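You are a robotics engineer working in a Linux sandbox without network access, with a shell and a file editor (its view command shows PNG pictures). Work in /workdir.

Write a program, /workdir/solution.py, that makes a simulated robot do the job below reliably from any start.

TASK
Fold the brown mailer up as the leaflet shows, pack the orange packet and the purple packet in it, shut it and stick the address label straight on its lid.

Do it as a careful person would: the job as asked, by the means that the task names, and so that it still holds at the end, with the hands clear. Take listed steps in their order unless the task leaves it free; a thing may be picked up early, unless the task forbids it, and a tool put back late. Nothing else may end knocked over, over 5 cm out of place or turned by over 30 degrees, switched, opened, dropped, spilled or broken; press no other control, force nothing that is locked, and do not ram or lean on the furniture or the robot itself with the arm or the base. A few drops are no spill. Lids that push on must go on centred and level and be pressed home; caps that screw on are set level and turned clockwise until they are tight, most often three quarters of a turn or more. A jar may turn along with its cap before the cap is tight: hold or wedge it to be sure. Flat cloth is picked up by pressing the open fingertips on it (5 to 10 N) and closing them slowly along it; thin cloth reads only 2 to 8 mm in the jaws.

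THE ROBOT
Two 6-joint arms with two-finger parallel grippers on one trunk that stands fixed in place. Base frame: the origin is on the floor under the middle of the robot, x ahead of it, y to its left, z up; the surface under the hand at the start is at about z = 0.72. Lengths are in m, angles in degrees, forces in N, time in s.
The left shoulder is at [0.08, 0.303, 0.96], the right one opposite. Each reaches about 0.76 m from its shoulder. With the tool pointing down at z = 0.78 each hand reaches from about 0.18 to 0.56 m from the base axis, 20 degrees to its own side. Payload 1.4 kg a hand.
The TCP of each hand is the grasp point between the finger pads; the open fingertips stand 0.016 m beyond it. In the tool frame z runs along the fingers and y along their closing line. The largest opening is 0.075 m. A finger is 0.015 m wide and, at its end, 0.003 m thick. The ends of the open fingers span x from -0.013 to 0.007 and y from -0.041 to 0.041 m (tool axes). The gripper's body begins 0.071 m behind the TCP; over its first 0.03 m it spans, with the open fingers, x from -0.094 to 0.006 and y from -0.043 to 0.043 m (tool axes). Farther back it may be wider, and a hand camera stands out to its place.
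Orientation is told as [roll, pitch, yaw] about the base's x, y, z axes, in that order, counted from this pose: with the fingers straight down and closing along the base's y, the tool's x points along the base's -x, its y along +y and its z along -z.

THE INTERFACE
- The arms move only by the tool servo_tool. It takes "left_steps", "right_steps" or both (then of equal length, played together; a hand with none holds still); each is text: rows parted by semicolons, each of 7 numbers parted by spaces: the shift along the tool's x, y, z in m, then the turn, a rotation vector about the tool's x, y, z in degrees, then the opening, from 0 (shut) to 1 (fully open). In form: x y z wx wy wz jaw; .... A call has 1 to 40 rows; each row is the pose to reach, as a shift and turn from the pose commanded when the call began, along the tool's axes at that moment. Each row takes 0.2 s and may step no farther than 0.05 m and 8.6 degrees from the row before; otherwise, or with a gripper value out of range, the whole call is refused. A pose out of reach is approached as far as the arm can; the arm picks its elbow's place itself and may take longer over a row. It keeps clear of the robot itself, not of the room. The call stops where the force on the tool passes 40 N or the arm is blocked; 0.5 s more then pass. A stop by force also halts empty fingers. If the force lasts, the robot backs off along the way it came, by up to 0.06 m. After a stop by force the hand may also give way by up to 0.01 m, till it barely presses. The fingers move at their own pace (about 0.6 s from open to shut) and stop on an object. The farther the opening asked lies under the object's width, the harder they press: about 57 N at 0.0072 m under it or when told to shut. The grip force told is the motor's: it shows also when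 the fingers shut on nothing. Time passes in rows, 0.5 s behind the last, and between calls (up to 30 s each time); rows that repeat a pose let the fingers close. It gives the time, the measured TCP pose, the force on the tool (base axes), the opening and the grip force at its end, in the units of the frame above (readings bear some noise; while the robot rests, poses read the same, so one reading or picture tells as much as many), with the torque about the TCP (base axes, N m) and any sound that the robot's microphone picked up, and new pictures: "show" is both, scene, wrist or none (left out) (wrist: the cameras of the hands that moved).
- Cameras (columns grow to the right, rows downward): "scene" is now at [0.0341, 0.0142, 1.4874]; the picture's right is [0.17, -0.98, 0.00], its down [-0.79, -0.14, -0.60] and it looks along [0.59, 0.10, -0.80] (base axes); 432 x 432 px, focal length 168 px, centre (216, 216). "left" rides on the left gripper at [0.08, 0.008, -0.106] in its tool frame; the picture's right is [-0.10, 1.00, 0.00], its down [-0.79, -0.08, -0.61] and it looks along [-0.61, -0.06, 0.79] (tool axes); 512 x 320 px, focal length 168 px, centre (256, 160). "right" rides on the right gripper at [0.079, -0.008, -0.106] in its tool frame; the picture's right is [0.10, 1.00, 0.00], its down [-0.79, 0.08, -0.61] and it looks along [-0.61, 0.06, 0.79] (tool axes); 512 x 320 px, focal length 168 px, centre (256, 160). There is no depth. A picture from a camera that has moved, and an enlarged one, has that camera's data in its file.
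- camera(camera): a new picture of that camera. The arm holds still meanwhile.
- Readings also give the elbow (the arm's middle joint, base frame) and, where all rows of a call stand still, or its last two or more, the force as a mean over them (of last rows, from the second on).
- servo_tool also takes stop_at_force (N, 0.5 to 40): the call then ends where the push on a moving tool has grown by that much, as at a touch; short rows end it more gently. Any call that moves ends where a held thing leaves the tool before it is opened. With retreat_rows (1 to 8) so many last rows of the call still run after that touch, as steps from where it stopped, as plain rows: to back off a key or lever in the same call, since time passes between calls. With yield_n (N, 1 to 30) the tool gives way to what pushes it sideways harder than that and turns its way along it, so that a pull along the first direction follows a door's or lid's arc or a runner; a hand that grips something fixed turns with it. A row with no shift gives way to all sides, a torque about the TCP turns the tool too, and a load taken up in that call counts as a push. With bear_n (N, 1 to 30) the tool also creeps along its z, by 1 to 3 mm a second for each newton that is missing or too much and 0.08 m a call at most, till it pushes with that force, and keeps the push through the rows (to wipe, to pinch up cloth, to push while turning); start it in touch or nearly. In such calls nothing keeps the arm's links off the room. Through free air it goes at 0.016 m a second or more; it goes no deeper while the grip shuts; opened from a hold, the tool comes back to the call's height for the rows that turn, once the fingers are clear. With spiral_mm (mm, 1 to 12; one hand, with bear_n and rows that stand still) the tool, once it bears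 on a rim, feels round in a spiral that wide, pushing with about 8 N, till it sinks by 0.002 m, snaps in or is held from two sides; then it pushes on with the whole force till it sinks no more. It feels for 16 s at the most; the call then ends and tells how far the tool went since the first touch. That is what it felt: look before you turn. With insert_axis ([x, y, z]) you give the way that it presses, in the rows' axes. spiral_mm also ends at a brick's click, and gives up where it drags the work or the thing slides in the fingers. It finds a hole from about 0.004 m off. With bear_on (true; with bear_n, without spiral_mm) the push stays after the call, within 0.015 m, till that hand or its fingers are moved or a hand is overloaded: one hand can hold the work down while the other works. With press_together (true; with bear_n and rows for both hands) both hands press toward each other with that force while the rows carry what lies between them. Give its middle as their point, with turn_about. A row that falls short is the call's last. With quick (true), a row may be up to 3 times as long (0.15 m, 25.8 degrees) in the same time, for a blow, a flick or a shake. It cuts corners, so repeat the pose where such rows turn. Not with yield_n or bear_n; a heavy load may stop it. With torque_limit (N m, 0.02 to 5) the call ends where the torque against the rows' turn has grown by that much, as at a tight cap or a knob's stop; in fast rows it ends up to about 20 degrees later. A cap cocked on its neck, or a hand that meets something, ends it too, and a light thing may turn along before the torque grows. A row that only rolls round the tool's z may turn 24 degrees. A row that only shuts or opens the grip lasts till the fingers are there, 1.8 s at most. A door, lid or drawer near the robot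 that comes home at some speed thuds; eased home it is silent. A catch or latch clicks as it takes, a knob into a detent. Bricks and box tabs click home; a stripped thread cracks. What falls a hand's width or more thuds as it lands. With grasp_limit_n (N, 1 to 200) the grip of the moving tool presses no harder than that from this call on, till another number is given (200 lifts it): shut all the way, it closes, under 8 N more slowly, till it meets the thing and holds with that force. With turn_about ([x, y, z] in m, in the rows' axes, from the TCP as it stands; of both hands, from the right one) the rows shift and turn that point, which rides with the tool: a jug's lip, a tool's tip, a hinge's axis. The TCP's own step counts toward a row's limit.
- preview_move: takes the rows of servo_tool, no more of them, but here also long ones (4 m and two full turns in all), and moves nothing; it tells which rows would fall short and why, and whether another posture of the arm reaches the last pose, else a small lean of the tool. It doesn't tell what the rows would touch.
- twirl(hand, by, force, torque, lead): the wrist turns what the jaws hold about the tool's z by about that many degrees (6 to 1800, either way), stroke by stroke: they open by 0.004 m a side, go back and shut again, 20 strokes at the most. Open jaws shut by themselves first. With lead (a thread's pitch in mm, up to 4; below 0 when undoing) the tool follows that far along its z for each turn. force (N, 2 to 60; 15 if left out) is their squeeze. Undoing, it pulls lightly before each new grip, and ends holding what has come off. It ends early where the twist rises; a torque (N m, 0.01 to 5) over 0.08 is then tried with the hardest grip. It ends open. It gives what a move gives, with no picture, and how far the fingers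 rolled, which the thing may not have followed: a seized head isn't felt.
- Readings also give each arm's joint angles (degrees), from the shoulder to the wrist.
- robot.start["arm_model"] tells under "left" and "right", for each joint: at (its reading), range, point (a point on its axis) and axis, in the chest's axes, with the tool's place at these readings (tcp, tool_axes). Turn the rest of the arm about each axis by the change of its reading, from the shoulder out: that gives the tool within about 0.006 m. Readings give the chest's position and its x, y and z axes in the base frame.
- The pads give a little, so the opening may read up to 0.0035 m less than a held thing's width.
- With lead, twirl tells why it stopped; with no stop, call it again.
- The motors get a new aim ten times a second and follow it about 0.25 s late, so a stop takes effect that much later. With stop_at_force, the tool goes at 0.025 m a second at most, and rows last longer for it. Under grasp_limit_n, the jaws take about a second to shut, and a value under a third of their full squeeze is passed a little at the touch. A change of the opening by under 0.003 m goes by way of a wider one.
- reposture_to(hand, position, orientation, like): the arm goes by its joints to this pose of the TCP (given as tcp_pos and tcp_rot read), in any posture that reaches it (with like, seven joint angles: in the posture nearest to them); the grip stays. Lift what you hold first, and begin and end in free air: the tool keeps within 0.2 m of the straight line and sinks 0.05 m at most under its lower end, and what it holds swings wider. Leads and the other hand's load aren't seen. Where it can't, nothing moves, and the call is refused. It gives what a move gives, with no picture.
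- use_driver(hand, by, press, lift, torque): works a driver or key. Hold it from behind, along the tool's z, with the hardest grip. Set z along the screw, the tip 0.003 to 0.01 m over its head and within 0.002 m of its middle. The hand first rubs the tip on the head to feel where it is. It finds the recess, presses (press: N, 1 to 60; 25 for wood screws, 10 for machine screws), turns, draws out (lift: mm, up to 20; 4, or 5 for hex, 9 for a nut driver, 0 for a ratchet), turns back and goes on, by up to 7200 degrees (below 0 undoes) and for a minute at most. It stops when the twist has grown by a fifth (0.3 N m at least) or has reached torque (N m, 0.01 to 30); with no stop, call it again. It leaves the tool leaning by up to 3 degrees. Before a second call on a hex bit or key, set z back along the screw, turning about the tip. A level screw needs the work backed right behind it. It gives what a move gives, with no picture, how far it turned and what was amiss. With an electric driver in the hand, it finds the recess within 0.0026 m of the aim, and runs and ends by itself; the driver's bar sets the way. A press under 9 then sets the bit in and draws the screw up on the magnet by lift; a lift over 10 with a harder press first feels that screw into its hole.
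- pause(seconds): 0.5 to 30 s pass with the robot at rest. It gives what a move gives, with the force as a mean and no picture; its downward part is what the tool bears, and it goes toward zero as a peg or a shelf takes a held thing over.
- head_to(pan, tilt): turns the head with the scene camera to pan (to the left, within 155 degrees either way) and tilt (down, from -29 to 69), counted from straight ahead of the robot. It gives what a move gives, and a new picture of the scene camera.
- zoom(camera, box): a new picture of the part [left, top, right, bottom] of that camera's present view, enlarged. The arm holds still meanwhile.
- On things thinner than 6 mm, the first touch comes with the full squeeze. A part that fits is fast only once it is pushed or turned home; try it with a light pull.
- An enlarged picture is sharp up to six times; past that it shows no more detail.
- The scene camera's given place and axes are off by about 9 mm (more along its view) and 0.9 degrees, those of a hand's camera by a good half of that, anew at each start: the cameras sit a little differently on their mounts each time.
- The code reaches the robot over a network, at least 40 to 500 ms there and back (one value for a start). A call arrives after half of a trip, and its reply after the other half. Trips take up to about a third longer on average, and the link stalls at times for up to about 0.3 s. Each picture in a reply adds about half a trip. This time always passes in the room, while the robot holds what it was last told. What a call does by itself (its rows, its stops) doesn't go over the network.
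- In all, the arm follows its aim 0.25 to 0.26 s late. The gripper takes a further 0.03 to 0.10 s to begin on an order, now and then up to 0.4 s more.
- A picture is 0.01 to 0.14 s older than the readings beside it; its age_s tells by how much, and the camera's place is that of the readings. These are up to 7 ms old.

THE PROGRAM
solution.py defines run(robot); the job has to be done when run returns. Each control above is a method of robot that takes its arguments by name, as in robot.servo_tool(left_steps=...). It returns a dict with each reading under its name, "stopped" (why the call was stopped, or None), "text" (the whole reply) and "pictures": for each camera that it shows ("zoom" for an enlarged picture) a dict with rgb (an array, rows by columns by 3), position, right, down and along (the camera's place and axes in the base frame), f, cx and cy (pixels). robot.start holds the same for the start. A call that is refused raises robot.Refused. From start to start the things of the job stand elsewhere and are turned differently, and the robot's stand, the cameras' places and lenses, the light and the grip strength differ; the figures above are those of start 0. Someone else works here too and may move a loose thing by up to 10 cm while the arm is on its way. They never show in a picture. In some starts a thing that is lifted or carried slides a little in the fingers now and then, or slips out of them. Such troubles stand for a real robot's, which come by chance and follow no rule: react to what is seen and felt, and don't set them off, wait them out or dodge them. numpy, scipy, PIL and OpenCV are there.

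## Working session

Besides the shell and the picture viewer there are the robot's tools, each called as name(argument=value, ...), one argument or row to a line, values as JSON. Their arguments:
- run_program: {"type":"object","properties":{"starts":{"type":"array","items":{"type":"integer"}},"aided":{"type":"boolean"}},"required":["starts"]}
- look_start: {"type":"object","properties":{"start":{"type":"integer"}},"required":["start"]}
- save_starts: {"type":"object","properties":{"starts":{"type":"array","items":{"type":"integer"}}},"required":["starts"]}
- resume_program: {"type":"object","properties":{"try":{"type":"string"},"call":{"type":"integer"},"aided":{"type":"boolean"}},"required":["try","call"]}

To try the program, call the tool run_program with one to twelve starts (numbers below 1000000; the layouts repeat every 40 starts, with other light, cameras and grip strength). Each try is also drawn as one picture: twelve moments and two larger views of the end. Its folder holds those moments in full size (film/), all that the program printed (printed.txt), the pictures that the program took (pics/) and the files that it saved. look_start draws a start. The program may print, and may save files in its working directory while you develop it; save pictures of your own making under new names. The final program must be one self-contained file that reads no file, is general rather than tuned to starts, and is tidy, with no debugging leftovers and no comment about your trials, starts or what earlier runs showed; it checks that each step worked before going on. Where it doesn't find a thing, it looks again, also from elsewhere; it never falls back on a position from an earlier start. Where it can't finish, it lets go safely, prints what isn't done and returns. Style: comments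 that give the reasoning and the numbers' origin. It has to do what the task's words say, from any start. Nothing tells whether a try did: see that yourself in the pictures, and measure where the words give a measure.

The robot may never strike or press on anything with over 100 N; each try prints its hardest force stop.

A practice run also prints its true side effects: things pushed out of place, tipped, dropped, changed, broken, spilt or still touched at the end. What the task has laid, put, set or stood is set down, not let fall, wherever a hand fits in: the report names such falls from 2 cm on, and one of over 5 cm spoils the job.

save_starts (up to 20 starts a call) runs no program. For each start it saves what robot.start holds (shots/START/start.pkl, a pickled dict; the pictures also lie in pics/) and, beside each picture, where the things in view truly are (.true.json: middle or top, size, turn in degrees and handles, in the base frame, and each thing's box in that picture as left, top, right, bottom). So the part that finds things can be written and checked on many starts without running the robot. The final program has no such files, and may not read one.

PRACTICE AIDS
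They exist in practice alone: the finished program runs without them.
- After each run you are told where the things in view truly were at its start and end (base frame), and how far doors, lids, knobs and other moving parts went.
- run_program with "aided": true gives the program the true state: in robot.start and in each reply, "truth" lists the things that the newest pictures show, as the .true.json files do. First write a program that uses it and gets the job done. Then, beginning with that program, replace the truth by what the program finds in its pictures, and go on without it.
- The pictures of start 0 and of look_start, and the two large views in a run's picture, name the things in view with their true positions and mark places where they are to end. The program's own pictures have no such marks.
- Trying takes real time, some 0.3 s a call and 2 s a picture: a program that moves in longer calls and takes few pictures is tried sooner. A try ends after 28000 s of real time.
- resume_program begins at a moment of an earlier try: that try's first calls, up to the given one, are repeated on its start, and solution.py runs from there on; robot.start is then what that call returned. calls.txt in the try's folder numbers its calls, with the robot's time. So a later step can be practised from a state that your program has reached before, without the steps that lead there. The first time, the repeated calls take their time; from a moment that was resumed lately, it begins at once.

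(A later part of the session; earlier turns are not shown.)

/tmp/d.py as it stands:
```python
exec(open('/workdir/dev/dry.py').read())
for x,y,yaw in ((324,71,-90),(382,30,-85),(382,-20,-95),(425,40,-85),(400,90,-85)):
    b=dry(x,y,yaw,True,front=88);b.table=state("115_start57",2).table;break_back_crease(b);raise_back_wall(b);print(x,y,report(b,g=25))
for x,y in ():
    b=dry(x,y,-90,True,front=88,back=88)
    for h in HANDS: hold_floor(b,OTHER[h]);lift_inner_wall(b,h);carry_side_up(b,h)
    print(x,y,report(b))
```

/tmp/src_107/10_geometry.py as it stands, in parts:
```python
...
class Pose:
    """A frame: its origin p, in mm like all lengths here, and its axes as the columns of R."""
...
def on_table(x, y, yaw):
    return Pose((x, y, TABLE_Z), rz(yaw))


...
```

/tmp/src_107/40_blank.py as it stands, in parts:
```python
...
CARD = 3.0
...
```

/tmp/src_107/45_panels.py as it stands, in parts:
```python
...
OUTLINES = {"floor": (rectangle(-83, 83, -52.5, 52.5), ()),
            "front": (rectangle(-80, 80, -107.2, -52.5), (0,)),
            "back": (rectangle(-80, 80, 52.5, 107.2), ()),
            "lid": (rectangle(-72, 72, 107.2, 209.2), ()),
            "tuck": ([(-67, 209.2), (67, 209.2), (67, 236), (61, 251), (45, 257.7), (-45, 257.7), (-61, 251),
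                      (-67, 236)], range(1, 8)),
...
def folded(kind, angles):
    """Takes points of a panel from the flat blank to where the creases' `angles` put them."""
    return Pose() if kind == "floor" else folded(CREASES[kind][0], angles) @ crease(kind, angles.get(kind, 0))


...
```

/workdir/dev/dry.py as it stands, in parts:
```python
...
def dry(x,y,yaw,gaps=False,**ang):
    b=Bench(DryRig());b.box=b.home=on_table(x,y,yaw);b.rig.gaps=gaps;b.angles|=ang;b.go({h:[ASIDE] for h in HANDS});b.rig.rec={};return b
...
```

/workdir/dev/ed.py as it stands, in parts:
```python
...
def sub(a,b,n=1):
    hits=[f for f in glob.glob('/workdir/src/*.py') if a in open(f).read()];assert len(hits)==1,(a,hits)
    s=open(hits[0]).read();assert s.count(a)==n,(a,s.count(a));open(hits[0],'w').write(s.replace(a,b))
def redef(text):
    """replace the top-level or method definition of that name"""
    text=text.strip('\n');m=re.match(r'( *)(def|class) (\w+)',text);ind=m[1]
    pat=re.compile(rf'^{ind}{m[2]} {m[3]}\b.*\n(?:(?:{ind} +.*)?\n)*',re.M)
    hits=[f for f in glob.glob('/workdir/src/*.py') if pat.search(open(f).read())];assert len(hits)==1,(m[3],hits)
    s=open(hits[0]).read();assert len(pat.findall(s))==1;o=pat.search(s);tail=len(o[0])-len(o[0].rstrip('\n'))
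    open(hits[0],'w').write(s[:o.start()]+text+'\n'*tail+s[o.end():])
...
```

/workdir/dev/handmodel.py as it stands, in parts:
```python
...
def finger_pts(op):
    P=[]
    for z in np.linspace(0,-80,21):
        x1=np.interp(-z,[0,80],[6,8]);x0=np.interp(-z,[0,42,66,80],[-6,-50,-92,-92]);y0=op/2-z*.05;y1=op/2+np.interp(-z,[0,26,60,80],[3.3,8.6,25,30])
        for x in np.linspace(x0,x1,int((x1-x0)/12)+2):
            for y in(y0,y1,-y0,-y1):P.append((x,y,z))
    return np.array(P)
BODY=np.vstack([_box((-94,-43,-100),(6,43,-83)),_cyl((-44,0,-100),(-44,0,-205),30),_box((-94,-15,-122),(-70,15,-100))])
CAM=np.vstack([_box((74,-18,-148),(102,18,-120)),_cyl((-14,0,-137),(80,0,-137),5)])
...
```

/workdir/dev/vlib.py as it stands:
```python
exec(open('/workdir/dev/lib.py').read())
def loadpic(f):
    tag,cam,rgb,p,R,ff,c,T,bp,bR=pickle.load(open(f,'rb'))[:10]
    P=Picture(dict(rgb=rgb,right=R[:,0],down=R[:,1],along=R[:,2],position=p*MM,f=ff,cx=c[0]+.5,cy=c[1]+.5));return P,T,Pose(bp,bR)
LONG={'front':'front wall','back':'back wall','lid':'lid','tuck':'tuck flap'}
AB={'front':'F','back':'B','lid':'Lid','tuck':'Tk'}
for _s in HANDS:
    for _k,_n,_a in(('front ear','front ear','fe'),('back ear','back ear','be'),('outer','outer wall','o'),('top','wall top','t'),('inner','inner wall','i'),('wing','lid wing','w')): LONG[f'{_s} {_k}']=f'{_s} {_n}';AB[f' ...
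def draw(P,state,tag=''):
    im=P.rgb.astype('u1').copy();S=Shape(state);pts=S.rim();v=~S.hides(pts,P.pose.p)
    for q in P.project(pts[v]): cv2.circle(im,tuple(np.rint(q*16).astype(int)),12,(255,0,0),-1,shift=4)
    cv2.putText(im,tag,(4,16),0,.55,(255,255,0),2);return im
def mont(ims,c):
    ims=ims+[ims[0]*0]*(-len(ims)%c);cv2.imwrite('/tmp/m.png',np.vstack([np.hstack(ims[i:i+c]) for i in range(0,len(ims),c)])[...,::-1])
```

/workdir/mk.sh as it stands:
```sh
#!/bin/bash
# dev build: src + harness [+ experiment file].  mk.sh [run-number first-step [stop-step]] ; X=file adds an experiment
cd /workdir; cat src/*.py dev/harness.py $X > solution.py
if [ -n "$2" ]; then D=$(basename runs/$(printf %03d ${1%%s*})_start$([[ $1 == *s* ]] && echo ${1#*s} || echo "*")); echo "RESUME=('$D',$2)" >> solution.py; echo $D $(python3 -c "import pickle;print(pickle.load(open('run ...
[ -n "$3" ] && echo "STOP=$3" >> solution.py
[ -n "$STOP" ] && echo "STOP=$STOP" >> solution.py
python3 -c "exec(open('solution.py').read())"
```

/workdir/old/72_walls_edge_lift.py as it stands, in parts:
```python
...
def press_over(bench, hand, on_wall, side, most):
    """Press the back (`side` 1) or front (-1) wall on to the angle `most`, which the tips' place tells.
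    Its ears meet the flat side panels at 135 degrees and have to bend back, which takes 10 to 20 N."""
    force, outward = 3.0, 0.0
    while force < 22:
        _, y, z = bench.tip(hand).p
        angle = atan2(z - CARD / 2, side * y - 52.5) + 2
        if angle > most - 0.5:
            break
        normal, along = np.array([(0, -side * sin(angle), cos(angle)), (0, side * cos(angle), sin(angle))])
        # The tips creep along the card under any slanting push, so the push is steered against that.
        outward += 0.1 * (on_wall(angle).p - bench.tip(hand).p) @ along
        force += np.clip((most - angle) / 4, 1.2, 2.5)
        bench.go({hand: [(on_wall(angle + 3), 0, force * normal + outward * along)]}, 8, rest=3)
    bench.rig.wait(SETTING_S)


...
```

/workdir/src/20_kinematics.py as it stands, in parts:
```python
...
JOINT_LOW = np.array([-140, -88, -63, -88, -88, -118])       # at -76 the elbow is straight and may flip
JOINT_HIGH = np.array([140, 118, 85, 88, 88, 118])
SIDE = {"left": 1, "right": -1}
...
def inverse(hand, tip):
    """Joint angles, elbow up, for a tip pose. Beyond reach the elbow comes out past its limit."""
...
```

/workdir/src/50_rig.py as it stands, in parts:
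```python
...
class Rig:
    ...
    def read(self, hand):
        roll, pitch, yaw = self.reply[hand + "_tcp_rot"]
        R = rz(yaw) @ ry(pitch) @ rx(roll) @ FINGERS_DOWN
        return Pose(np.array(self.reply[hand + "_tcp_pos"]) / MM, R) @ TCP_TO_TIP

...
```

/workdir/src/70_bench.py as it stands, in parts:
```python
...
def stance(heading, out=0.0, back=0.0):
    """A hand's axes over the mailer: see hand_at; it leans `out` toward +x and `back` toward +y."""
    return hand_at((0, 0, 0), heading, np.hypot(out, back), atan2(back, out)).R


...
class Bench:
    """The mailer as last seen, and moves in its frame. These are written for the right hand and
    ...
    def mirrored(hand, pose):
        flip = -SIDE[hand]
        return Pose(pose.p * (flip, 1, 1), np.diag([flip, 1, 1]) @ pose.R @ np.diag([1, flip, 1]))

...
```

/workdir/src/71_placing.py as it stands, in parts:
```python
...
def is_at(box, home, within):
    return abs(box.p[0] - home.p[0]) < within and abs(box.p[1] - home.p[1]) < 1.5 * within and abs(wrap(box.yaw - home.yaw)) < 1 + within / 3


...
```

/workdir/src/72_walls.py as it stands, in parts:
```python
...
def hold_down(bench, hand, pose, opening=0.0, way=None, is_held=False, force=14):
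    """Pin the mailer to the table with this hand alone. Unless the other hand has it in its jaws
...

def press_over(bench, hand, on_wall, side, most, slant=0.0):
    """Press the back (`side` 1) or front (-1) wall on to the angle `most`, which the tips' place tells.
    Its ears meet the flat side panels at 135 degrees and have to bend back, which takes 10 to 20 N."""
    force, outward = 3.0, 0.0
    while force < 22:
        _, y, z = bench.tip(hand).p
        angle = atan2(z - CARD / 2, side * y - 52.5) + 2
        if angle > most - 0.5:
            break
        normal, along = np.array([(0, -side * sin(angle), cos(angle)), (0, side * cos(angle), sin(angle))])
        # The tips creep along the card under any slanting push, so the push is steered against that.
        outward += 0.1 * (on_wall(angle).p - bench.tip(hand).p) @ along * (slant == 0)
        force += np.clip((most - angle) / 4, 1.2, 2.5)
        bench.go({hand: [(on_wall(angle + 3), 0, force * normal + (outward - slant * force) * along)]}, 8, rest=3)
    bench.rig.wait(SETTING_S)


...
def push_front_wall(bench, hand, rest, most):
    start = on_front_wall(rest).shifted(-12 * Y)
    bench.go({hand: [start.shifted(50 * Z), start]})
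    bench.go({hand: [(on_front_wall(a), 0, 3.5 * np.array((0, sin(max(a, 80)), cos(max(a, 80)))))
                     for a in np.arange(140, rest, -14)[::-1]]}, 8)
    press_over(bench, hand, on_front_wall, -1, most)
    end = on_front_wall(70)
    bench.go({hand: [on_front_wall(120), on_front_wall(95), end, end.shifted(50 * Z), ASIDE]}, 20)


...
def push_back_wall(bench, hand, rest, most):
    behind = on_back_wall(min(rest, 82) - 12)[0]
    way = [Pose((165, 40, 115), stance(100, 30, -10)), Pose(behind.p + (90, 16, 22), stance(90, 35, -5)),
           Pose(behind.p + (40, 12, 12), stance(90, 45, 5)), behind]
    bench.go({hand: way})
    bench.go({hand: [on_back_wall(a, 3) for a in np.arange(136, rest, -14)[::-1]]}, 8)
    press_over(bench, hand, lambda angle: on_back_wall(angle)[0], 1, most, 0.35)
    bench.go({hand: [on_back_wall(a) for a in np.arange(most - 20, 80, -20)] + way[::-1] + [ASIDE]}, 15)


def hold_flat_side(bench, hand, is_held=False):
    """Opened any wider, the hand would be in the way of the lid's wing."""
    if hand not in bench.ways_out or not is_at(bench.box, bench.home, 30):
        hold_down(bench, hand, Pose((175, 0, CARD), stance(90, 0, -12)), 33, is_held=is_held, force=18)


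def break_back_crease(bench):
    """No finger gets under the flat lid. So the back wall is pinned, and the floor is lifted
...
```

```bash
cd /workdir; cat src/10_geometry.py src/20_kinematics.py src/50_rig.py; sed -n 1,80p src/45_panels.py
```

```text
import re
from contextlib import suppress
from functools import cached_property
from itertools import permutations, product

import cv2
import numpy as np
from scipy.ndimage import gaussian_filter, map_coordinates
from scipy.optimize import least_squares
from scipy.spatial.transform import Rotation

MM = 0.001
TABLE_Z = 720.0                     # from the task's text
WORK_MIDDLE, WORK_REACH = np.array([(470, 0), (310, 590)])      # the part of the table that is searched
HANDS = ("left", "right")
X, Y, Z = np.eye(3)


class Failed(Exception):
    """A step could not be done, even after looking and trying again."""


def attempts(count, complaint):
    """For loops that are left once their step has worked: running out of tries is a failure."""
    yield from range(count)
    raise Failed(complaint)


# ---------------------------------------------------------------- geometry

def sin(degrees):
    return np.sin(np.radians(degrees))


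def cos(degrees):
    return np.cos(np.radians(degrees))


def atan2(y, x):
    return np.degrees(np.arctan2(y, x))


def wrap(degrees, period=360):
    return (degrees + period / 2) % period - period / 2


def unit(v):
    v = np.asarray(v, float)
    return v / np.linalg.norm(v, axis=-1, keepdims=True)


def blend(at, table):
    """Linear interpolation between the rows of a table {where: row}."""
    return np.array([np.interp(at, list(table), column) for column in zip(*table.values())])


def rx(a):
    c, s = cos(a), sin(a)
    return np.array([[1, 0, 0], [0, c, -s], [0, s, c]])


def ry(a):
    c, s = cos(a), sin(a)
    return np.array([[c, 0, s], [0, 1, 0], [-s, 0, c]])


def rz(a):
    c, s = cos(a), sin(a)
    return np.array([[c, -s, 0], [s, c, 0], [0, 0, 1]])


def turn(vector):
    """Rotation matrix of a rotation vector in degrees."""
    return cv2.Rodrigues(np.radians(np.asarray(vector, float)))[0]


def turn_vector(matrix):
    return Rotation.from_matrix(matrix).as_rotvec(degrees=True)


class Pose:
    """A frame: its origin p, in mm like all lengths here, and its axes as the columns of R."""

    def __init__(self, p=(0, 0, 0), R=np.eye(3)):
        self.p, self.R = np.array(p, float), np.array(R, float)

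    def __matmul__(self, other):
        if isinstance(other, Pose):
            return Pose(self.p + self.R @ other.p, self.R @ other.R)
        return np.asarray(other, float) @ self.R.T + self.p

    def inverse(self):
        return Pose(-self.R.T @ self.p, self.R.T)

    def shifted(self, by):
        return Pose(self.p + by, self.R)

    def toward(self, other, share):
        return Pose(self.p + share * (other.p - self.p),
                    self.R @ turn(share * turn_vector(self.R.T @ other.R)))

    @property
    def yaw(self):
        return atan2(self.R[1, 0], self.R[0, 0])


def on_table(x, y, yaw):
    return Pose((x, y, TABLE_Z), rz(yaw))


def rectangle(left, right, near, far):
    return np.array([(left, near), (right, near), (right, far), (left, far)], float)


def both_halves(half):
    return np.array(half + [(-x, y) for x, y in half[::-1]], float)


# -------------------------------------------------------------- kinematics
# Link lengths are those of robot.start["arm_model"]. Hand poses are those of the
# fingertips, 16 mm beyond the TCP, since all folding is done with the tips.

TCP_TO_TIP = Pose((0, 0, 16))
WRIST_TO_TIP = np.array([44.0, 0, 182.3])
TOOL_AT_ZERO = np.array([[0, 0, 1], [0, 1, 0], [-1, 0, 0.0]])
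FINGERS_DOWN = np.diag([-1.0, 1, -1])
UPPER_ARM, FOREARM, FOREARM_RISE = 264.0, np.hypot(245, 60), atan2(60, 245)
JOINT_LOW = np.array([-140, -88, -63, -88, -88, -118])       # at -76 the elbow is straight and may flip
JOINT_HIGH = np.array([140, 118, 85, 88, 88, 118])
SIDE = {"left": 1, "right": -1}


def arm_base(hand):
    return np.array([60.0, 300 * SIDE[hand], 960])


def forward(hand, q):
    """Tip pose for six joint angles (counted alike for both arms)."""
    pitch = q[1] + q[2] + q[3]
    wrist = (20 * X + ry(q[1]) @ (0, 0, UPPER_ARM) + ry(q[1] + q[2]) @ (245, 0, 60)
             + ry(pitch) @ (74, 0, 0))
    R = rz(q[0]) @ ry(pitch) @ rz(q[4]) @ rx(q[5]) @ TOOL_AT_ZERO
    return Pose(arm_base(hand) + rz(q[0]) @ wrist + R @ WRIST_TO_TIP, R)


def inverse(hand, tip):
    """Joint angles, elbow up, for a tip pose. Beyond reach the elbow comes out past its limit."""
    wrist = tip.p - tip.R @ WRIST_TO_TIP - arm_base(hand)
    pan = atan2(wrist[1], wrist[0])
    M = rz(-pan) @ tip.R @ TOOL_AT_ZERO.T
    pitch = 90 + wrap(atan2(-M[2, 0], M[0, 0]) - 90)
    sway = np.degrees(np.arcsin(np.clip(M[1, 0], -1, 1)))
    roll = atan2(-M[1, 2], M[1, 1])
    out, _, up = rz(-pan) @ wrist - 20 * X - ry(pitch) @ (74, 0, 0)
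    bend = np.degrees(np.arccos(np.clip(
        (out ** 2 + up ** 2 - UPPER_ARM ** 2 - FOREARM ** 2) / (2 * UPPER_ARM * FOREARM), -1, 1)))
    shoulder = atan2(out, up) - atan2(FOREARM * sin(bend), UPPER_ARM + FOREARM * cos(bend))
    elbow = bend - 90 + FOREARM_RISE
    return np.array([pan, shoulder, elbow, pitch - shoulder - elbow, sway, roll])


def joint_room(hand, tip):
    """Degrees that the joint nearest its limit has left; negative when out of reach."""
    q = inverse(hand, tip)
    return min((q - JOINT_LOW).min(), (JOINT_HIGH - q).min())


JOINT_STIFFNESS = np.array([220, 220, 220, 15, 15, 10.0])      # N m per radian, measured by pushing


def levers(hand, q):
    """How far the tips move for each joint's turn, in mm per radian."""
    here = forward(hand, q).p
    return np.array([forward(hand, q + nudge).p - here for nudge in 0.01 * np.eye(6)]) / np.radians(0.01)


def give(hand, tip):
    """The matrix that takes a force on the tips to the way they yield, in mm per N."""
    arms = levers(hand, inverse(hand, tip))
    return arms.T / JOINT_STIFFNESS @ arms * MM


def pushing(hand, tip, force):
    """The pose to command so that the soft joints leave the tips at `tip`, pushing with `force` N."""
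    q = inverse(hand, tip)
    return forward(hand, q + np.degrees(levers(hand, q) @ force * MM / JOINT_STIFFNESS))


# ----------------------------------------------------------------- the rig

FULL_OPENING = 75.0


def hand_at(p, heading, lean=0.0, toward=0.0):
    """Fingertips at p, pointing down, with the gripper's body on the `heading` side of them and
    its camera opposite; then the whole hand leant by `lean` to the side `toward`."""
    return Pose(p, turn(lean * np.array([-sin(toward), cos(toward), 0])) @ rz(heading) @ FINGERS_DOWN)


def steps_between(starts, goals, shift, angle):
    """Even steps from one (pose, opening) of each hand to the next, none over `shift` and `angle`."""
    count = 1
    for hand, (start, was) in starts.items():
        goal, opening = goals[hand]
        # The fingers need three rows for their whole way.
        count = max(count, np.linalg.norm(goal.p - start.p) / shift, abs(opening - was) / 25.01,
                    np.linalg.norm(turn_vector(start.R.T @ goal.R)) / angle)
    return [{hand: (start.toward(goals[hand][0], share), was + share * (goals[hand][1] - was))
             for hand, (start, was) in starts.items()} for share in np.linspace(0, 1, int(np.ceil(count)) + 1)[1:]]


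class Arm:
    """One arm's commanded pose, and what tells its true pose from the one that it reads."""

    def __init__(self, hand):
        self.hand = hand
        self.offsets = np.zeros(6)      # true joint angles less those read
        self.mount = None               # the camera's true pose in the tips' frame
        self.command = None
        self.in_step = True             # whether `command` is known to be the robot's own
        self.opening = FULL_OPENING

    def true(self, read):
        return forward(self.hand, inverse(self.hand, read) + self.offsets)

    def as_read(self, true):
        """The pose to ask for. Where a joint would pass its limit, the hand leans to keep the tips in place."""
        def miss(joints):
            pose = forward(self.hand, joints + self.offsets)
            return np.r_[pose.p - true.p, 0.2 * turn_vector(true.R.T @ pose.R)]

        q, limits = inverse(self.hand, true) - self.offsets, (JOINT_LOW + 1, JOINT_HIGH - 1)
        if (q != np.clip(q, *limits)).any():
            q = least_squares(miss, np.clip(q, *limits), bounds=limits, method="dogbox", max_nfev=15).x
        return forward(self.hand, q)


class Rig:
    """Both arms and the cameras, addressed in true poses of the base frame."""

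    def __init__(self, robot):
        self.robot = robot
        self.reply = robot.start
        self.clicks = 0                 # how many the microphone has picked up
        self.views = {camera: Picture(data) for camera, data in robot.start["pictures"].items()}
        self.head = None                # the scene camera's calibrated pose
        self.arms = {hand: Arm(hand) for hand in HANDS}
        for hand, arm in self.arms.items():
            arm.command = self.read(hand)
            arm.mount = arm.command.inverse() @ self.views[hand].pose

    def read(self, hand):
        roll, pitch, yaw = self.reply[hand + "_tcp_rot"]
        R = rz(yaw) @ ry(pitch) @ rx(roll) @ FINGERS_DOWN
        return Pose(np.array(self.reply[hand + "_tcp_pos"]) / MM, R) @ TCP_TO_TIP

    def tip(self, hand):
        return self.arms[hand].true(self.read(hand))

    def aim(self, hand):
        return self.arms[hand].true(self.arms[hand].command)

    def width(self, hand):
        return self.reply[hand + "_grip_width"] / MM

    def move(self, step=25.0, rest=0, left=None, right=None, **options):
        """Go through each hand's waypoints, the n-th of both together, at most `step` mm a row.

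        A waypoint is a pose or (pose, opening). Returns why the robot stopped short, or None.
        """
        paths = {hand: path if isinstance(path, list) else [path]
                 for hand, path in zip(HANDS, (left, right)) if path is not None}
        here, rows = {hand: (self.aim(hand), self.arms[hand].opening) for hand in paths}, []
        for index in range(max(map(len, paths.values()))):
            there = {hand: path[min(index, len(path) - 1)] for hand, path in paths.items()}
            there = {hand: goal if isinstance(goal, tuple) else (goal, here[hand][1]) for hand, goal in there.items()}
            rows += [{hand: (self.arms[hand].as_read(pose), opening) for hand, (pose, opening) in row.items()}
                     for row in steps_between(here, there, step, min(7.5, step))]
            here = there
        return self.play(rows + rows[-1:] * rest, options)

    def settle(self, hand, pose, opening, within=1.5):
        """Friction stops the joints short. Aim beyond `pose` by what is missing until the tips are there."""
        aim = pose
        for _ in range(4):
            self.move(8, **{hand: (aim, opening)})
            lag = pose.p - self.tip(hand).p
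            if np.linalg.norm(lag) < within:
                break
            aim = aim.shifted(0.8 * lag)

    def commands(self, hands):
        return {hand: (self.arms[hand].command, self.arms[hand].opening) for hand in hands}

    def play(self, rows, options):
        overloads, still = 0, self.commands(HANDS)
        while rows:
            # The robot refuses rows of over 50 mm or 8.6 degrees, and calls of over 40 rows.
            before = [self.commands(rows[0])] + rows
            rows = [part for start, goal in zip(before, rows) for part in steps_between(start, goal, 46, 8.4)]
            stopped = self.send({hand: [row[hand] for row in rows[:40]] for hand in rows[0]}, options)
            if not stopped:
                rows = rows[40:]
                continue
            # Card that gives way between the fingers looks to the robot like a lost load, and
            # card that snaps makes the force peak for a moment. Neither is a reason to give up.
            overloads += "left the tool" not in stopped
            if "stop_at_force" in options or overloads > 1:
                return stopped
            # A stop slackens the other hand too, which may have been holding the mailer down.
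            # It has to bear on again slowly, or it would drag the mailer.
            done = int(re.search(r"stopped in row (\d+)", self.reply["text"])[1]) - 1
            rows = [still | row for row in rows[done:]]
            rows[:1] = steps_between(self.commands(HANDS), rows[0], 5, 2)
        return None

    def send(self, rows, options):
        steps = {}
        for hand, path in rows.items():
            arm = self.arms[hand]
            back, lines = arm.command.inverse(), []
            for arm.command, arm.opening in path:
                shift = back @ arm.command @ TCP_TO_TIP.inverse()
                row = [*(shift.p + TCP_TO_TIP.p) * MM, *turn_vector(shift.R), arm.opening / FULL_OPENING]
                lines.append(" ".join(f"{value:.5f}" for value in row))
            steps[hand + "_steps"] = "; ".join(lines)
        self.reply = self.robot.servo_tool(**steps, **options)
        self.clicks += self.reply["text"].count("click")
        for hand in HANDS:
            # Rows count from the robot's own command, which stays where a cut-short move ended.
            if self.reply["stopped"] or f"{hand} hand out of reach" in self.reply["text"]:
                self.arms[hand].command, self.arms[hand].in_step = self.read(hand), False
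        return self.reply["stopped"]

    def get_in_step(self, hand):
        """After a stop under load, the reading may be 10 mm from the robot's command. A move to
        a pose of the base frame, made in free air, sets that command anew."""
        if not self.arms[hand].in_step:
            self.arms[hand].command, self.arms[hand].in_step = self.read(hand), True
            position, orientation, like = (self.reply[f"{hand}_{key}"] for key in ("tcp_pos", "tcp_rot", "joint angles"))
            with suppress(self.robot.Refused):
                self.reply = self.robot.reposture_to(hand=hand, position=position, orientation=orientation, like=like)

    def hand_picture(self, hand):
        picture = Picture(self.robot.camera(camera=hand)["pictures"][hand])
        picture.pose = self.tip(hand) @ self.arms[hand].mount
        return picture

    def aim_head(self, pan):
        self.head = Picture(self.robot.head_to(pan=pan, tilt=60)["pictures"]["scene"]).pose

    def close_up(self, points, margin, camera="scene"):
        """An enlarged picture of these points and of `margin` mm around them."""
        view, points = self.views[camera], np.reshape(points, (-1, 3))
        pose = self.tip(camera) @ self.arms[camera].mount if camera in HANDS else self.head
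        pixels, size = view.project(points, pose), np.array(view.rgb.shape[1::-1])
        middle = np.clip((pixels.min(0) + pixels.max(0)) / 2, 0, size - 1)
        half = np.ptp(pixels, axis=0) / 2 + view.f * margin / np.linalg.norm(points[0] - pose.p)
        half = size * (half / size).max()
        box = np.clip([middle - half, middle + half], 0, size - 1)
        picture = Picture(self.robot.zoom(camera=camera, box=[int(v) for v in box.flat])["pictures"]["zoom"])
        picture.pose = pose
        return picture

    def table_picture(self):
        corners = WORK_MIDDLE + rectangle(-1, 1, -1, 1) * WORK_REACH
        return self.close_up(np.insert(corners, 2, TABLE_Z, 1), 0)

    def wait(self, seconds):
        self.reply = self.robot.pause(seconds=seconds)

    def park(self, *hands):
        """Out of the scene camera's view of the work, high over everything on the table."""
        poses = {hand: hand_at((240, 455 * SIDE[hand], 950), 10 * SIDE[hand]) for hand in hands}
        self.move(40, **poses)
        for hand, pose in poses.items():
            if np.linalg.norm(self.tip(hand).p - pose.p) > 60:
                # An elbow that has flipped only comes back by way of the joints.
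                self.reply = self.robot.reposture_to(
                    hand=hand, position=list(pose @ -TCP_TO_TIP.p * MM), orientation=[0, 0, 10 * SIDE[hand]],
                    like=self.robot.start[hand + "_joint angles"])
                self.arms[hand].in_step = False
            self.get_in_step(hand)


# -------------------------------------------------- the mailer as it is folded

# Every panel of the right half or the middle: its parent, a point of its crease on the flat
# blank, and the direction (degrees from x) in which it lies from that crease.
CREASES = {"front": ("floor", (0, -52.5), -90), "back": ("floor", (0, 52.5), 90),
           "lid": ("back", (0, 107.2), 90), "tuck": ("lid", (0, 209.2), 90),
           "front ear": ("front", (80, 0), 0), "back ear": ("back", (80, 0), 0), "wing": ("lid", (72, 0), 0),
           "outer": ("floor", (83.2, 0), 0), "top": ("outer", (138.2, 0), 0), "inner": ("top", (145.1, 0), 0)}
EAR = [(80, 55.7), (127.8, 59), (127.8, 90), (102, 103.7), (80, 105.2)]
# Their corners, anticlockwise, and which of the sides after these corners are cut, not creased.
OUTLINES = {"floor": (rectangle(-83, 83, -52.5, 52.5), ()),
            "front": (rectangle(-80, 80, -107.2, -52.5), (0,)),
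            "back": (rectangle(-80, 80, 52.5, 107.2), ()),
            "lid": (rectangle(-72, 72, 107.2, 209.2), ()),
            "tuck": ([(-67, 209.2), (67, 209.2), (67, 236), (61, 251), (45, 257.7), (-45, 257.7), (-61, 251),
                      (-67, 236)], range(1, 8)),
            "front ear": ([(x, -y) for x, y in EAR[::-1]], range(4)),
            "back ear": (EAR, range(4)),
            "wing": ([(72, 110), (85, 114), (98, 124), (111, 138), (117.5, 153), (117.5, 186), (72, 202.5)], range(6)),
            "outer": (rectangle(83.2, 138.2, -54, 54), (0, 2)),
            "top": (rectangle(138.2, 145.1, -50, 50), (0, 2)),
            "inner": ([(145.1, -50), (197.7, -47), (197.7, 47), (145.1, 50)], range(3))}
MIDDLE = ("floor", "front", "back", "lid", "tuck")
# All 17 panels by name, as (kind, side), the floor first and parents before their children.
PANELS = ({kind: (kind, "right") for kind in MIDDLE}
          | {f"{side} {kind}": (kind, side) for side in HANDS for kind in CREASES if kind not in MIDDLE})
FOLDS = list(PANELS)[1:]


def panel_name(kind, side):
    return kind if kind in MIDDLE else f"{side} {kind}"


PARENT = {name: panel_name(CREASES[kind][0], side) for name, (kind, side) in PANELS.items() if name in FOLDS}


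def crease(kind, angle):
    _, point, direction = CREASES[kind]
    hinge = np.array([*point, CARD / 2])
    R = turn(angle * np.array([sin(direction), -cos(direction), 0]))
    return Pose(hinge - R @ hinge, R)


def folded(kind, angles):
    """Takes points of a panel from the flat blank to where the creases' `angles` put them."""
    return Pose() if kind == "floor" else folded(CREASES[kind][0], angles) @ crease(kind, angles.get(kind, 0))


class Rim:
    """A panel's corners on both faces, and points round it in the middle of the card's thickness."""

    def __init__(self, outline, cut):
        corners = np.array([(x, y, CARD / 2) for x, y in outline])
        sides = [points_along([side], 5, 2) for side in zip(corners, np.roll(corners, -1, 0))]
        self.points, self.directions = map(np.vstack, zip(*sides))
        self.cut = np.concatenate([np.full(len(points), index in cut) for index, (points, _) in enumerate(sides)])
        self.corners = np.vstack([corners + face * CARD / 2 * Z for face in (-1, 1)])
        self.outward = np.cross(unit(np.roll(corners, -1, 0) - corners), Z)
        self.bounds = (self.outward * corners).sum(1)


RIMS = [Rim(*OUTLINES[kind]) for kind, _ in PANELS.values()]
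CUT = np.concatenate([rim.cut for rim in RIMS])


class Shape:
    """The mailer in the base frame, from x, y, yaw and the angles of FOLDS."""

    def __init__(self, state):
        self.state = np.array(state, float)
        self.angles = dict(zip(FOLDS, self.state[3:]))
        self.box = on_table(*self.state[:3])
        poses = {"floor": self.box}
        for name in FOLDS:
            kind, side = PANELS[name]
            mirror = Pose(R=np.diag([-SIDE[side] if PARENT[name] in MIDDLE else 1, 1, 1]))
            poses[name] = poses[PARENT[name]] @ mirror @ crease(kind, self.angles[name])
        self.panels = list(zip(poses.values(), RIMS))

    def rim(self, face=0.0):
```

```bash
cd /workdir; cat dev/handmodel.py; cat dev/st.py; cat dev/ed.py
```

```text
# offline: point clouds of the hand for clearance checks
from scipy.spatial import cKDTree
def _box(lo,hi,s=11):
    g=np.stack(np.meshgrid(*[np.linspace(a,b,max(2,int((b-a)/s)+1)) for a,b in zip(lo,hi)]),-1).reshape(-1,3)
    return g[((g==lo)|(g==hi)).any(1)]
def _cyl(a,b,r):
    a=np.array(a,float);b=np.array(b,float);d=unit(b-a);u=unit(np.cross(d,(.3,.5,.81)));v=np.cross(d,u)
    return np.array([a+(b-a)*t+r*(u*cos(k)+v*sin(k)) for t in np.linspace(0,1,int(np.linalg.norm(b-a)/16)+2) for k in range(0,360,30)]+[a,b])
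import functools
@functools.cache
def finger_pts(op):
    P=[]
    for z in np.linspace(0,-80,21):
        x1=np.interp(-z,[0,80],[6,8]);x0=np.interp(-z,[0,42,66,80],[-6,-50,-92,-92]);y0=op/2-z*.05;y1=op/2+np.interp(-z,[0,26,60,80],[3.3,8.6,25,30])
        for x in np.linspace(x0,x1,int((x1-x0)/12)+2):
            for y in(y0,y1,-y0,-y1):P.append((x,y,z))
    return np.array(P)
BODY=np.vstack([_box((-94,-43,-100),(6,43,-83)),_cyl((-44,0,-100),(-44,0,-205),30),_box((-94,-15,-122),(-70,15,-100))])
CAM=np.vstack([_box((74,-18,-148),(102,18,-120)),_cyl((-14,0,-137),(80,0,-137),5)])
def arm_parts(h,T,op=0):
    q=inverse(h,T);b=arm_base(h);R=rz(q[0]);e=b+R@(20*X+ry(q[1])@(0,0,264));Rf=R@ry(q[1]+q[2]);w=e+Rf@(245,0,60);Rw=R@ry(q[1]+q[2]+q[3])
    return dict(finger=T@finger_pts(op),body=T@BODY,cam=T@CAM,fore=_cyl(e+Rf@(40,0,55),w,32),w4=Pose(w,Rw)@_cyl((0,-35,0),(0,35,0),30),w5=Pose(w,Rw)@_cyl((74,0,30),(74,0,88),30))
def gap(A,B):
    a,b=np.vstack(list(A.values())),np.vstack(list(B.values()));d,j=cKDTree(a).query(b,distance_upper_bound=70);i=d.argmin()
    if not np.isfinite(d[i]): return (70,)
    nm=lambda P,i:list(P)[np.searchsorted(np.cumsum([len(v) for v in P.values()]),i,'right')]
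    return d[i],nm(A,j[i]),nm(B,i)
exec(open('/workdir/dev/vlib.py').read())
def _dec(o):
    if isinstance(o,tuple) and len(o)==3 and isinstance(o[0],str) and o[0]=='@':
        x=object.__new__(globals()[o[1]]);x.__dict__=_dec(o[2]);return x
    if isinstance(o,dict): return {k:_dec(v) for k,v in o.items()}
    if isinstance(o,(list,tuple)): return type(o)(map(_dec,o))
    return o
def state(run,i): return _dec(pickle.load(open(f'/workdir/runs/{run}/state_{i}.pkl','rb'))[1])
import glob,re
def sub(a,b,n=1):
    hits=[f for f in glob.glob('/workdir/src/*.py') if a in open(f).read()];assert len(hits)==1,(a,hits)
    s=open(hits[0]).read();assert s.count(a)==n,(a,s.count(a));open(hits[0],'w').write(s.replace(a,b))
def redef(text):
    """replace the top-level or method definition of that name"""
    text=text.strip('\n');m=re.match(r'( *)(def|class) (\w+)',text);ind=m[1]
    pat=re.compile(rf'^{ind}{m[2]} {m[3]}\b.*\n(?:(?:{ind} +.*)?\n)*',re.M)
    hits=[f for f in glob.glob('/workdir/src/*.py') if pat.search(open(f).read())];assert len(hits)==1,(m[3],hits)
    s=open(hits[0]).read();assert len(pat.findall(s))==1;o=pat.search(s);tail=len(o[0])-len(o[0].rstrip('\n'))
    open(hits[0],'w').write(s[:o.start()]+text+'\n'*tail+s[o.end():])
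def undef(name,ind=''):
    pat=re.compile(rf'^{ind}def {name}\b.*\n(?:(?:{ind} +.*)?\n)*',re.M)
    hits=[f for f in glob.glob('/workdir/src/*.py') if pat.search(open(f).read())];assert len(hits)==1
    s=open(hits[0]).read();open(hits[0],'w').write(pat.sub('',s))
```

```bash
cd /workdir; cat > /tmp/e.py <<'E'
exec(open('/workdir/dev/dry.py').read())
def panel_pts(kind,ang):
    o=np.array(OUTLINES[kind][0],float);pts=[]
    for a,b in zip(o,np.roll(o,-1,0)):
        for t in np.linspace(0,1,12): pts.append((*(a+t*(b-a)),0))
    return folded(kind,ang)@np.array(pts)
S=np.vstack([panel_pts(k,{'back':B,'lid':L,'back ear':E}) for B in range(20,150,3) for L,E in ((0,0),(15,-20)) for k in ('back','back ear','lid','wing','tuck')]+[panel_pts(k,{'front':88}) for k in('front','front ear')])
T=cKDTree(S)
for x,y,h,o,bk in ((165,0,0,15,0),(165,0,15,12,0),(160,0,20,15,-5),(155,0,20,18,-5),(155,0,25,20,-8),(150,0,15,22,-8),(155,0,30,15,-8),(160,0,40,15,-8)):
    P=Pose((x,y,CARD),stance(h,o,bk))
    parts=dict(f=P@finger_pts(72),b=P@BODY,c=P@CAM);al=np.vstack(list(parts.values()));low=al[al[:,2]<82]
    s=''
    for bx,by,hand in ((324,71,'right'),(382,30,'right'),(425,40,'right'),(400,165,'right'),(324,165,'right'),(382,-20,'left'),(382,-90,'left'),(382,1,'right'),(315,1,'right')):
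        b=on_table(bx,by,-90+5*(-SIDE[hand])*(bx>350));p=b@Bench.mirrored(hand,P);q=inverse(hand,p);r=np.minimum(q-JOINT_LOW,JOINT_HIGH-q);s+=f' {r.min():.0f}/{r.argmin()}'
    print(x,y,h,o,bk,{k:round(T.query(v)[0].min()) for k,v in parts.items()},'low xmax',low[:,0].max().round(),s)
E
python3 /tmp/e.py
```

```text
165 0 0 15 0 {'f': 32, 'b': 63, 'c': 7} low xmax 282.0  3/5 20/5 20/5 2/5 -12/5 22/5 11/5 25/5 17/5
165 0 15 12 0 {'f': 22, 'b': 50, 'c': 10} low xmax 285.0  18/5 34/5 34/5 17/5 4/5 36/5 25/5 39/5 31/5
160 0 20 15 -5 {'f': 14, 'b': 45, 'c': 19} low xmax 286.0  22/5 38/5 38/5 21/5 7/5 40/5 29/5 43/5 34/2
155 0 20 18 -5 {'f': 10, 'b': 45, 'c': 22} low xmax 284.0  22/5 39/5 39/5 21/5 7/5 40/5 29/5 44/5 34/2
155 0 25 20 -8 {'f': 7, 'b': 45, 'c': 29} low xmax 286.0  27/5 44/5 44/5 25/5 12/5 45/5 34/5 49/5 31/2
150 0 15 22 -8 {'f': 8, 'b': 49, 'c': 25} low xmax 284.0  16/5 34/5 34/5 15/5 1/5 35/5 24/5 39/5 29/2
155 0 30 15 -8 {'f': 5, 'b': 34, 'c': 24} low xmax 284.0  30/5 47/5 47/5 30/5 16/5 48/5 38/5 51/5 33/2
160 0 40 15 -8 {'f': 4, 'b': 33, 'c': 33} low xmax 290.0  41/5 57/5 57/5 40/5 27/5 59/2 48/5 58/2 34/2
```

```bash
cd /workdir; python3 - <<'E'
exec(open('dev/ed.py').read())
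redef('''
def hold_flat_side(bench, hand, is_held=False):
    """The lid will swing over all of the floor, so the mailer is held from beside it, with fingers
    wide apart, or it would turn about them. The hand's camera passes over the lid's wing."""
    if hand not in bench.ways_out or not is_at(bench.box, bench.home, 30):
        hold_down(bench, hand, Pose((163, 0, CARD), stance(17, 18, -8)), 72, is_held=is_held, force=17)
''')
sub("most, slant=0.0):","most):")
sub(" @ along * (slant == 0)"," @ along")
sub("(outward - slant * force) * along","outward * along")
sub("1, most, 0.35)","1, most)")
E
python3 /tmp/d.py; ./mk.sh 115s61 3 5
```

```text
324 71 break_back_crease: G16
382 30 break_back_crease: G16
382 -20 break_back_crease: G16
425 40 break_back_crease: G16
400 90 break_back_crease: G16
115_start61 99
```

resume_program(
  try="115_start61",
  call=99,
  aided=true,
)

```text
start 61: the program ran to its end; ended at 490 s after 108 calls; force stops 0; side effects: none; picture: runs/128_start61/film.png
truly, at the start (base frame, m): brown mailer middle [0.485, 0.009, 0.721], turned -85.0 degrees; orange packet middle [0.417, 0.356, 0.728], turned 116.0 degrees; brown mailer inside top [0.489, 0.009, 0.723], turned -85.0 degrees; purple packet middle [0.666, 0.241, 0.728], turned -150.0 degrees; address label middle [0.463, -0.274, 0.795], turned -94.0 degrees; die spring middle [0.36, -0.584, 0.73], turned -90.0 degrees; brown mailer left front ear middle [0.398, 0.104, 0.721], turned to -0.0 degrees (shut 90.0, open 0.0); side guide middle [0.45, -0.56, 0.728], turned -90.0 degrees; die spring middle [0.36, -0.636, 0.73], turned -90.0 degrees; brown mailer left inner wall middle [0.47, 0.18, 0.721], turned to 0.0 degrees (shut 90.0, open 0.0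); brown mailer left wall top middle [0.472, 0.15, 0.721], turned to 0.0 degrees (shut 90.0, open 0.0); brown mailer left outer wall middle [0.475, 0.12, 0.721], turned to -0.0 degrees (shut 90.0, open 0.0); brown mailer front wall middle [0.406, 0.002, 0.721], turned to 0.0 degrees (shut 90.0, open 0.0); side guide middle [0.45, -0.61, 0.728], turned -90.0 degrees; die spring middle [0.36, -0.688, 0.73], turned -90.0 degrees; label feeder middle [0.511, -0.277, 0.757], turned -94.0 degrees
truly, at the end (base frame, m): brown mailer middle [0.349, 0.071, 0.722], turned -79.0 degrees; orange packet middle [0.417, 0.356, 0.728], turned 116.0 degrees; brown mailer inside top [0.353, 0.072, 0.723], turned -79.0 degrees; purple packet middle [0.666, 0.241, 0.728], turned -150.0 degrees; address label middle [0.463, -0.274, 0.795], turned -94.0 degrees; brown mailer left lid wing middle [0.399, 0.175, 0.827], turned to 1.2 degrees (shut 90.0, open 0.0); brown mailer right front ear middle [0.311, -0.041, 0.747], turned to -12.9 degrees (shut 90.0, open 0.0); brown mailer left back ear middle [0.385, 0.183, 0.747], turned to -1.4 degrees (shut 90.0, open 0.0); brown mailer left inner wall middle [0.315, 0.24, 0.722], turned to 0.1 degrees (shut 90.0, open 0.0); brown mailer right inner wall middle [0.384, -0.098, 0.721], turned to 0.6 degrees (shut 90.0, open 0.0); brown mailer left wall top middle [0.321, 0.21, 0.722], turned to -0.1 degrees (shut 90.0, open 0.0); brown mailer right lid wing middle [0.436, -0.005, 0.827], turned to 0.4 degrees (shut 90.0, open 0.0); brown mailer right wall top middle [0.377, -0.068, 0.722], turned to -0.6 degrees (shut 90.0, open 0.0); brown mailer left outer wall middle [0.327, 0.18, 0.722], turned to 0.1 degrees (shut 90.0, open 0.0); brown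 mailer left front ear middle [0.271, 0.159, 0.747], turned to -12.9 degrees (shut 90.0, open 0.0); brown mailer right outer wall middle [0.371, -0.038, 0.722], turned to -0.0 degrees (shut 90.0, open 0.0)
truly, parts that move: brown mailer left front ear turns from 90 (shut) to 0 (open) degrees: -0 at the start, -27.9 to 0.1 on the way, -12.9 at the end; brown mailer left inner wall turns from 90 (shut) to 0 (open) degrees: 0 at the start, 0 to 0.4 on the way, 0.1 at the end; brown mailer left wall top turns from 90 (shut) to 0 (open) degrees: 0 at the start, -0.4 to 1 on the way, -0.1 at the end; brown mailer left outer wall turns from 90 (shut) to 0 (open) degrees: -0 at the start, -0.1 to 1.5 on the way, 0.1 at the end; brown mailer front wall turns from 90 (shut) to 0 (open) degrees: 0 at the start, 0 to 146.8 on the way, 86.3 at the end; brown mailer left back ear turns from 90 (shut) to 0 (open) degrees: 0 at the start, -4.8 to 0.1 on the way, -1.4 at the end; brown mailer back wall turns from 90 (shut) to 0 (open) degrees: -0 at the start, -0.1 to 138 on the way, 133.9 at the end; brown mailer right front ear turns from 90 (shut) to 0 (open) degrees: -0 at the start, -27.9 to -0 on the way, -12.9 at the end
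```

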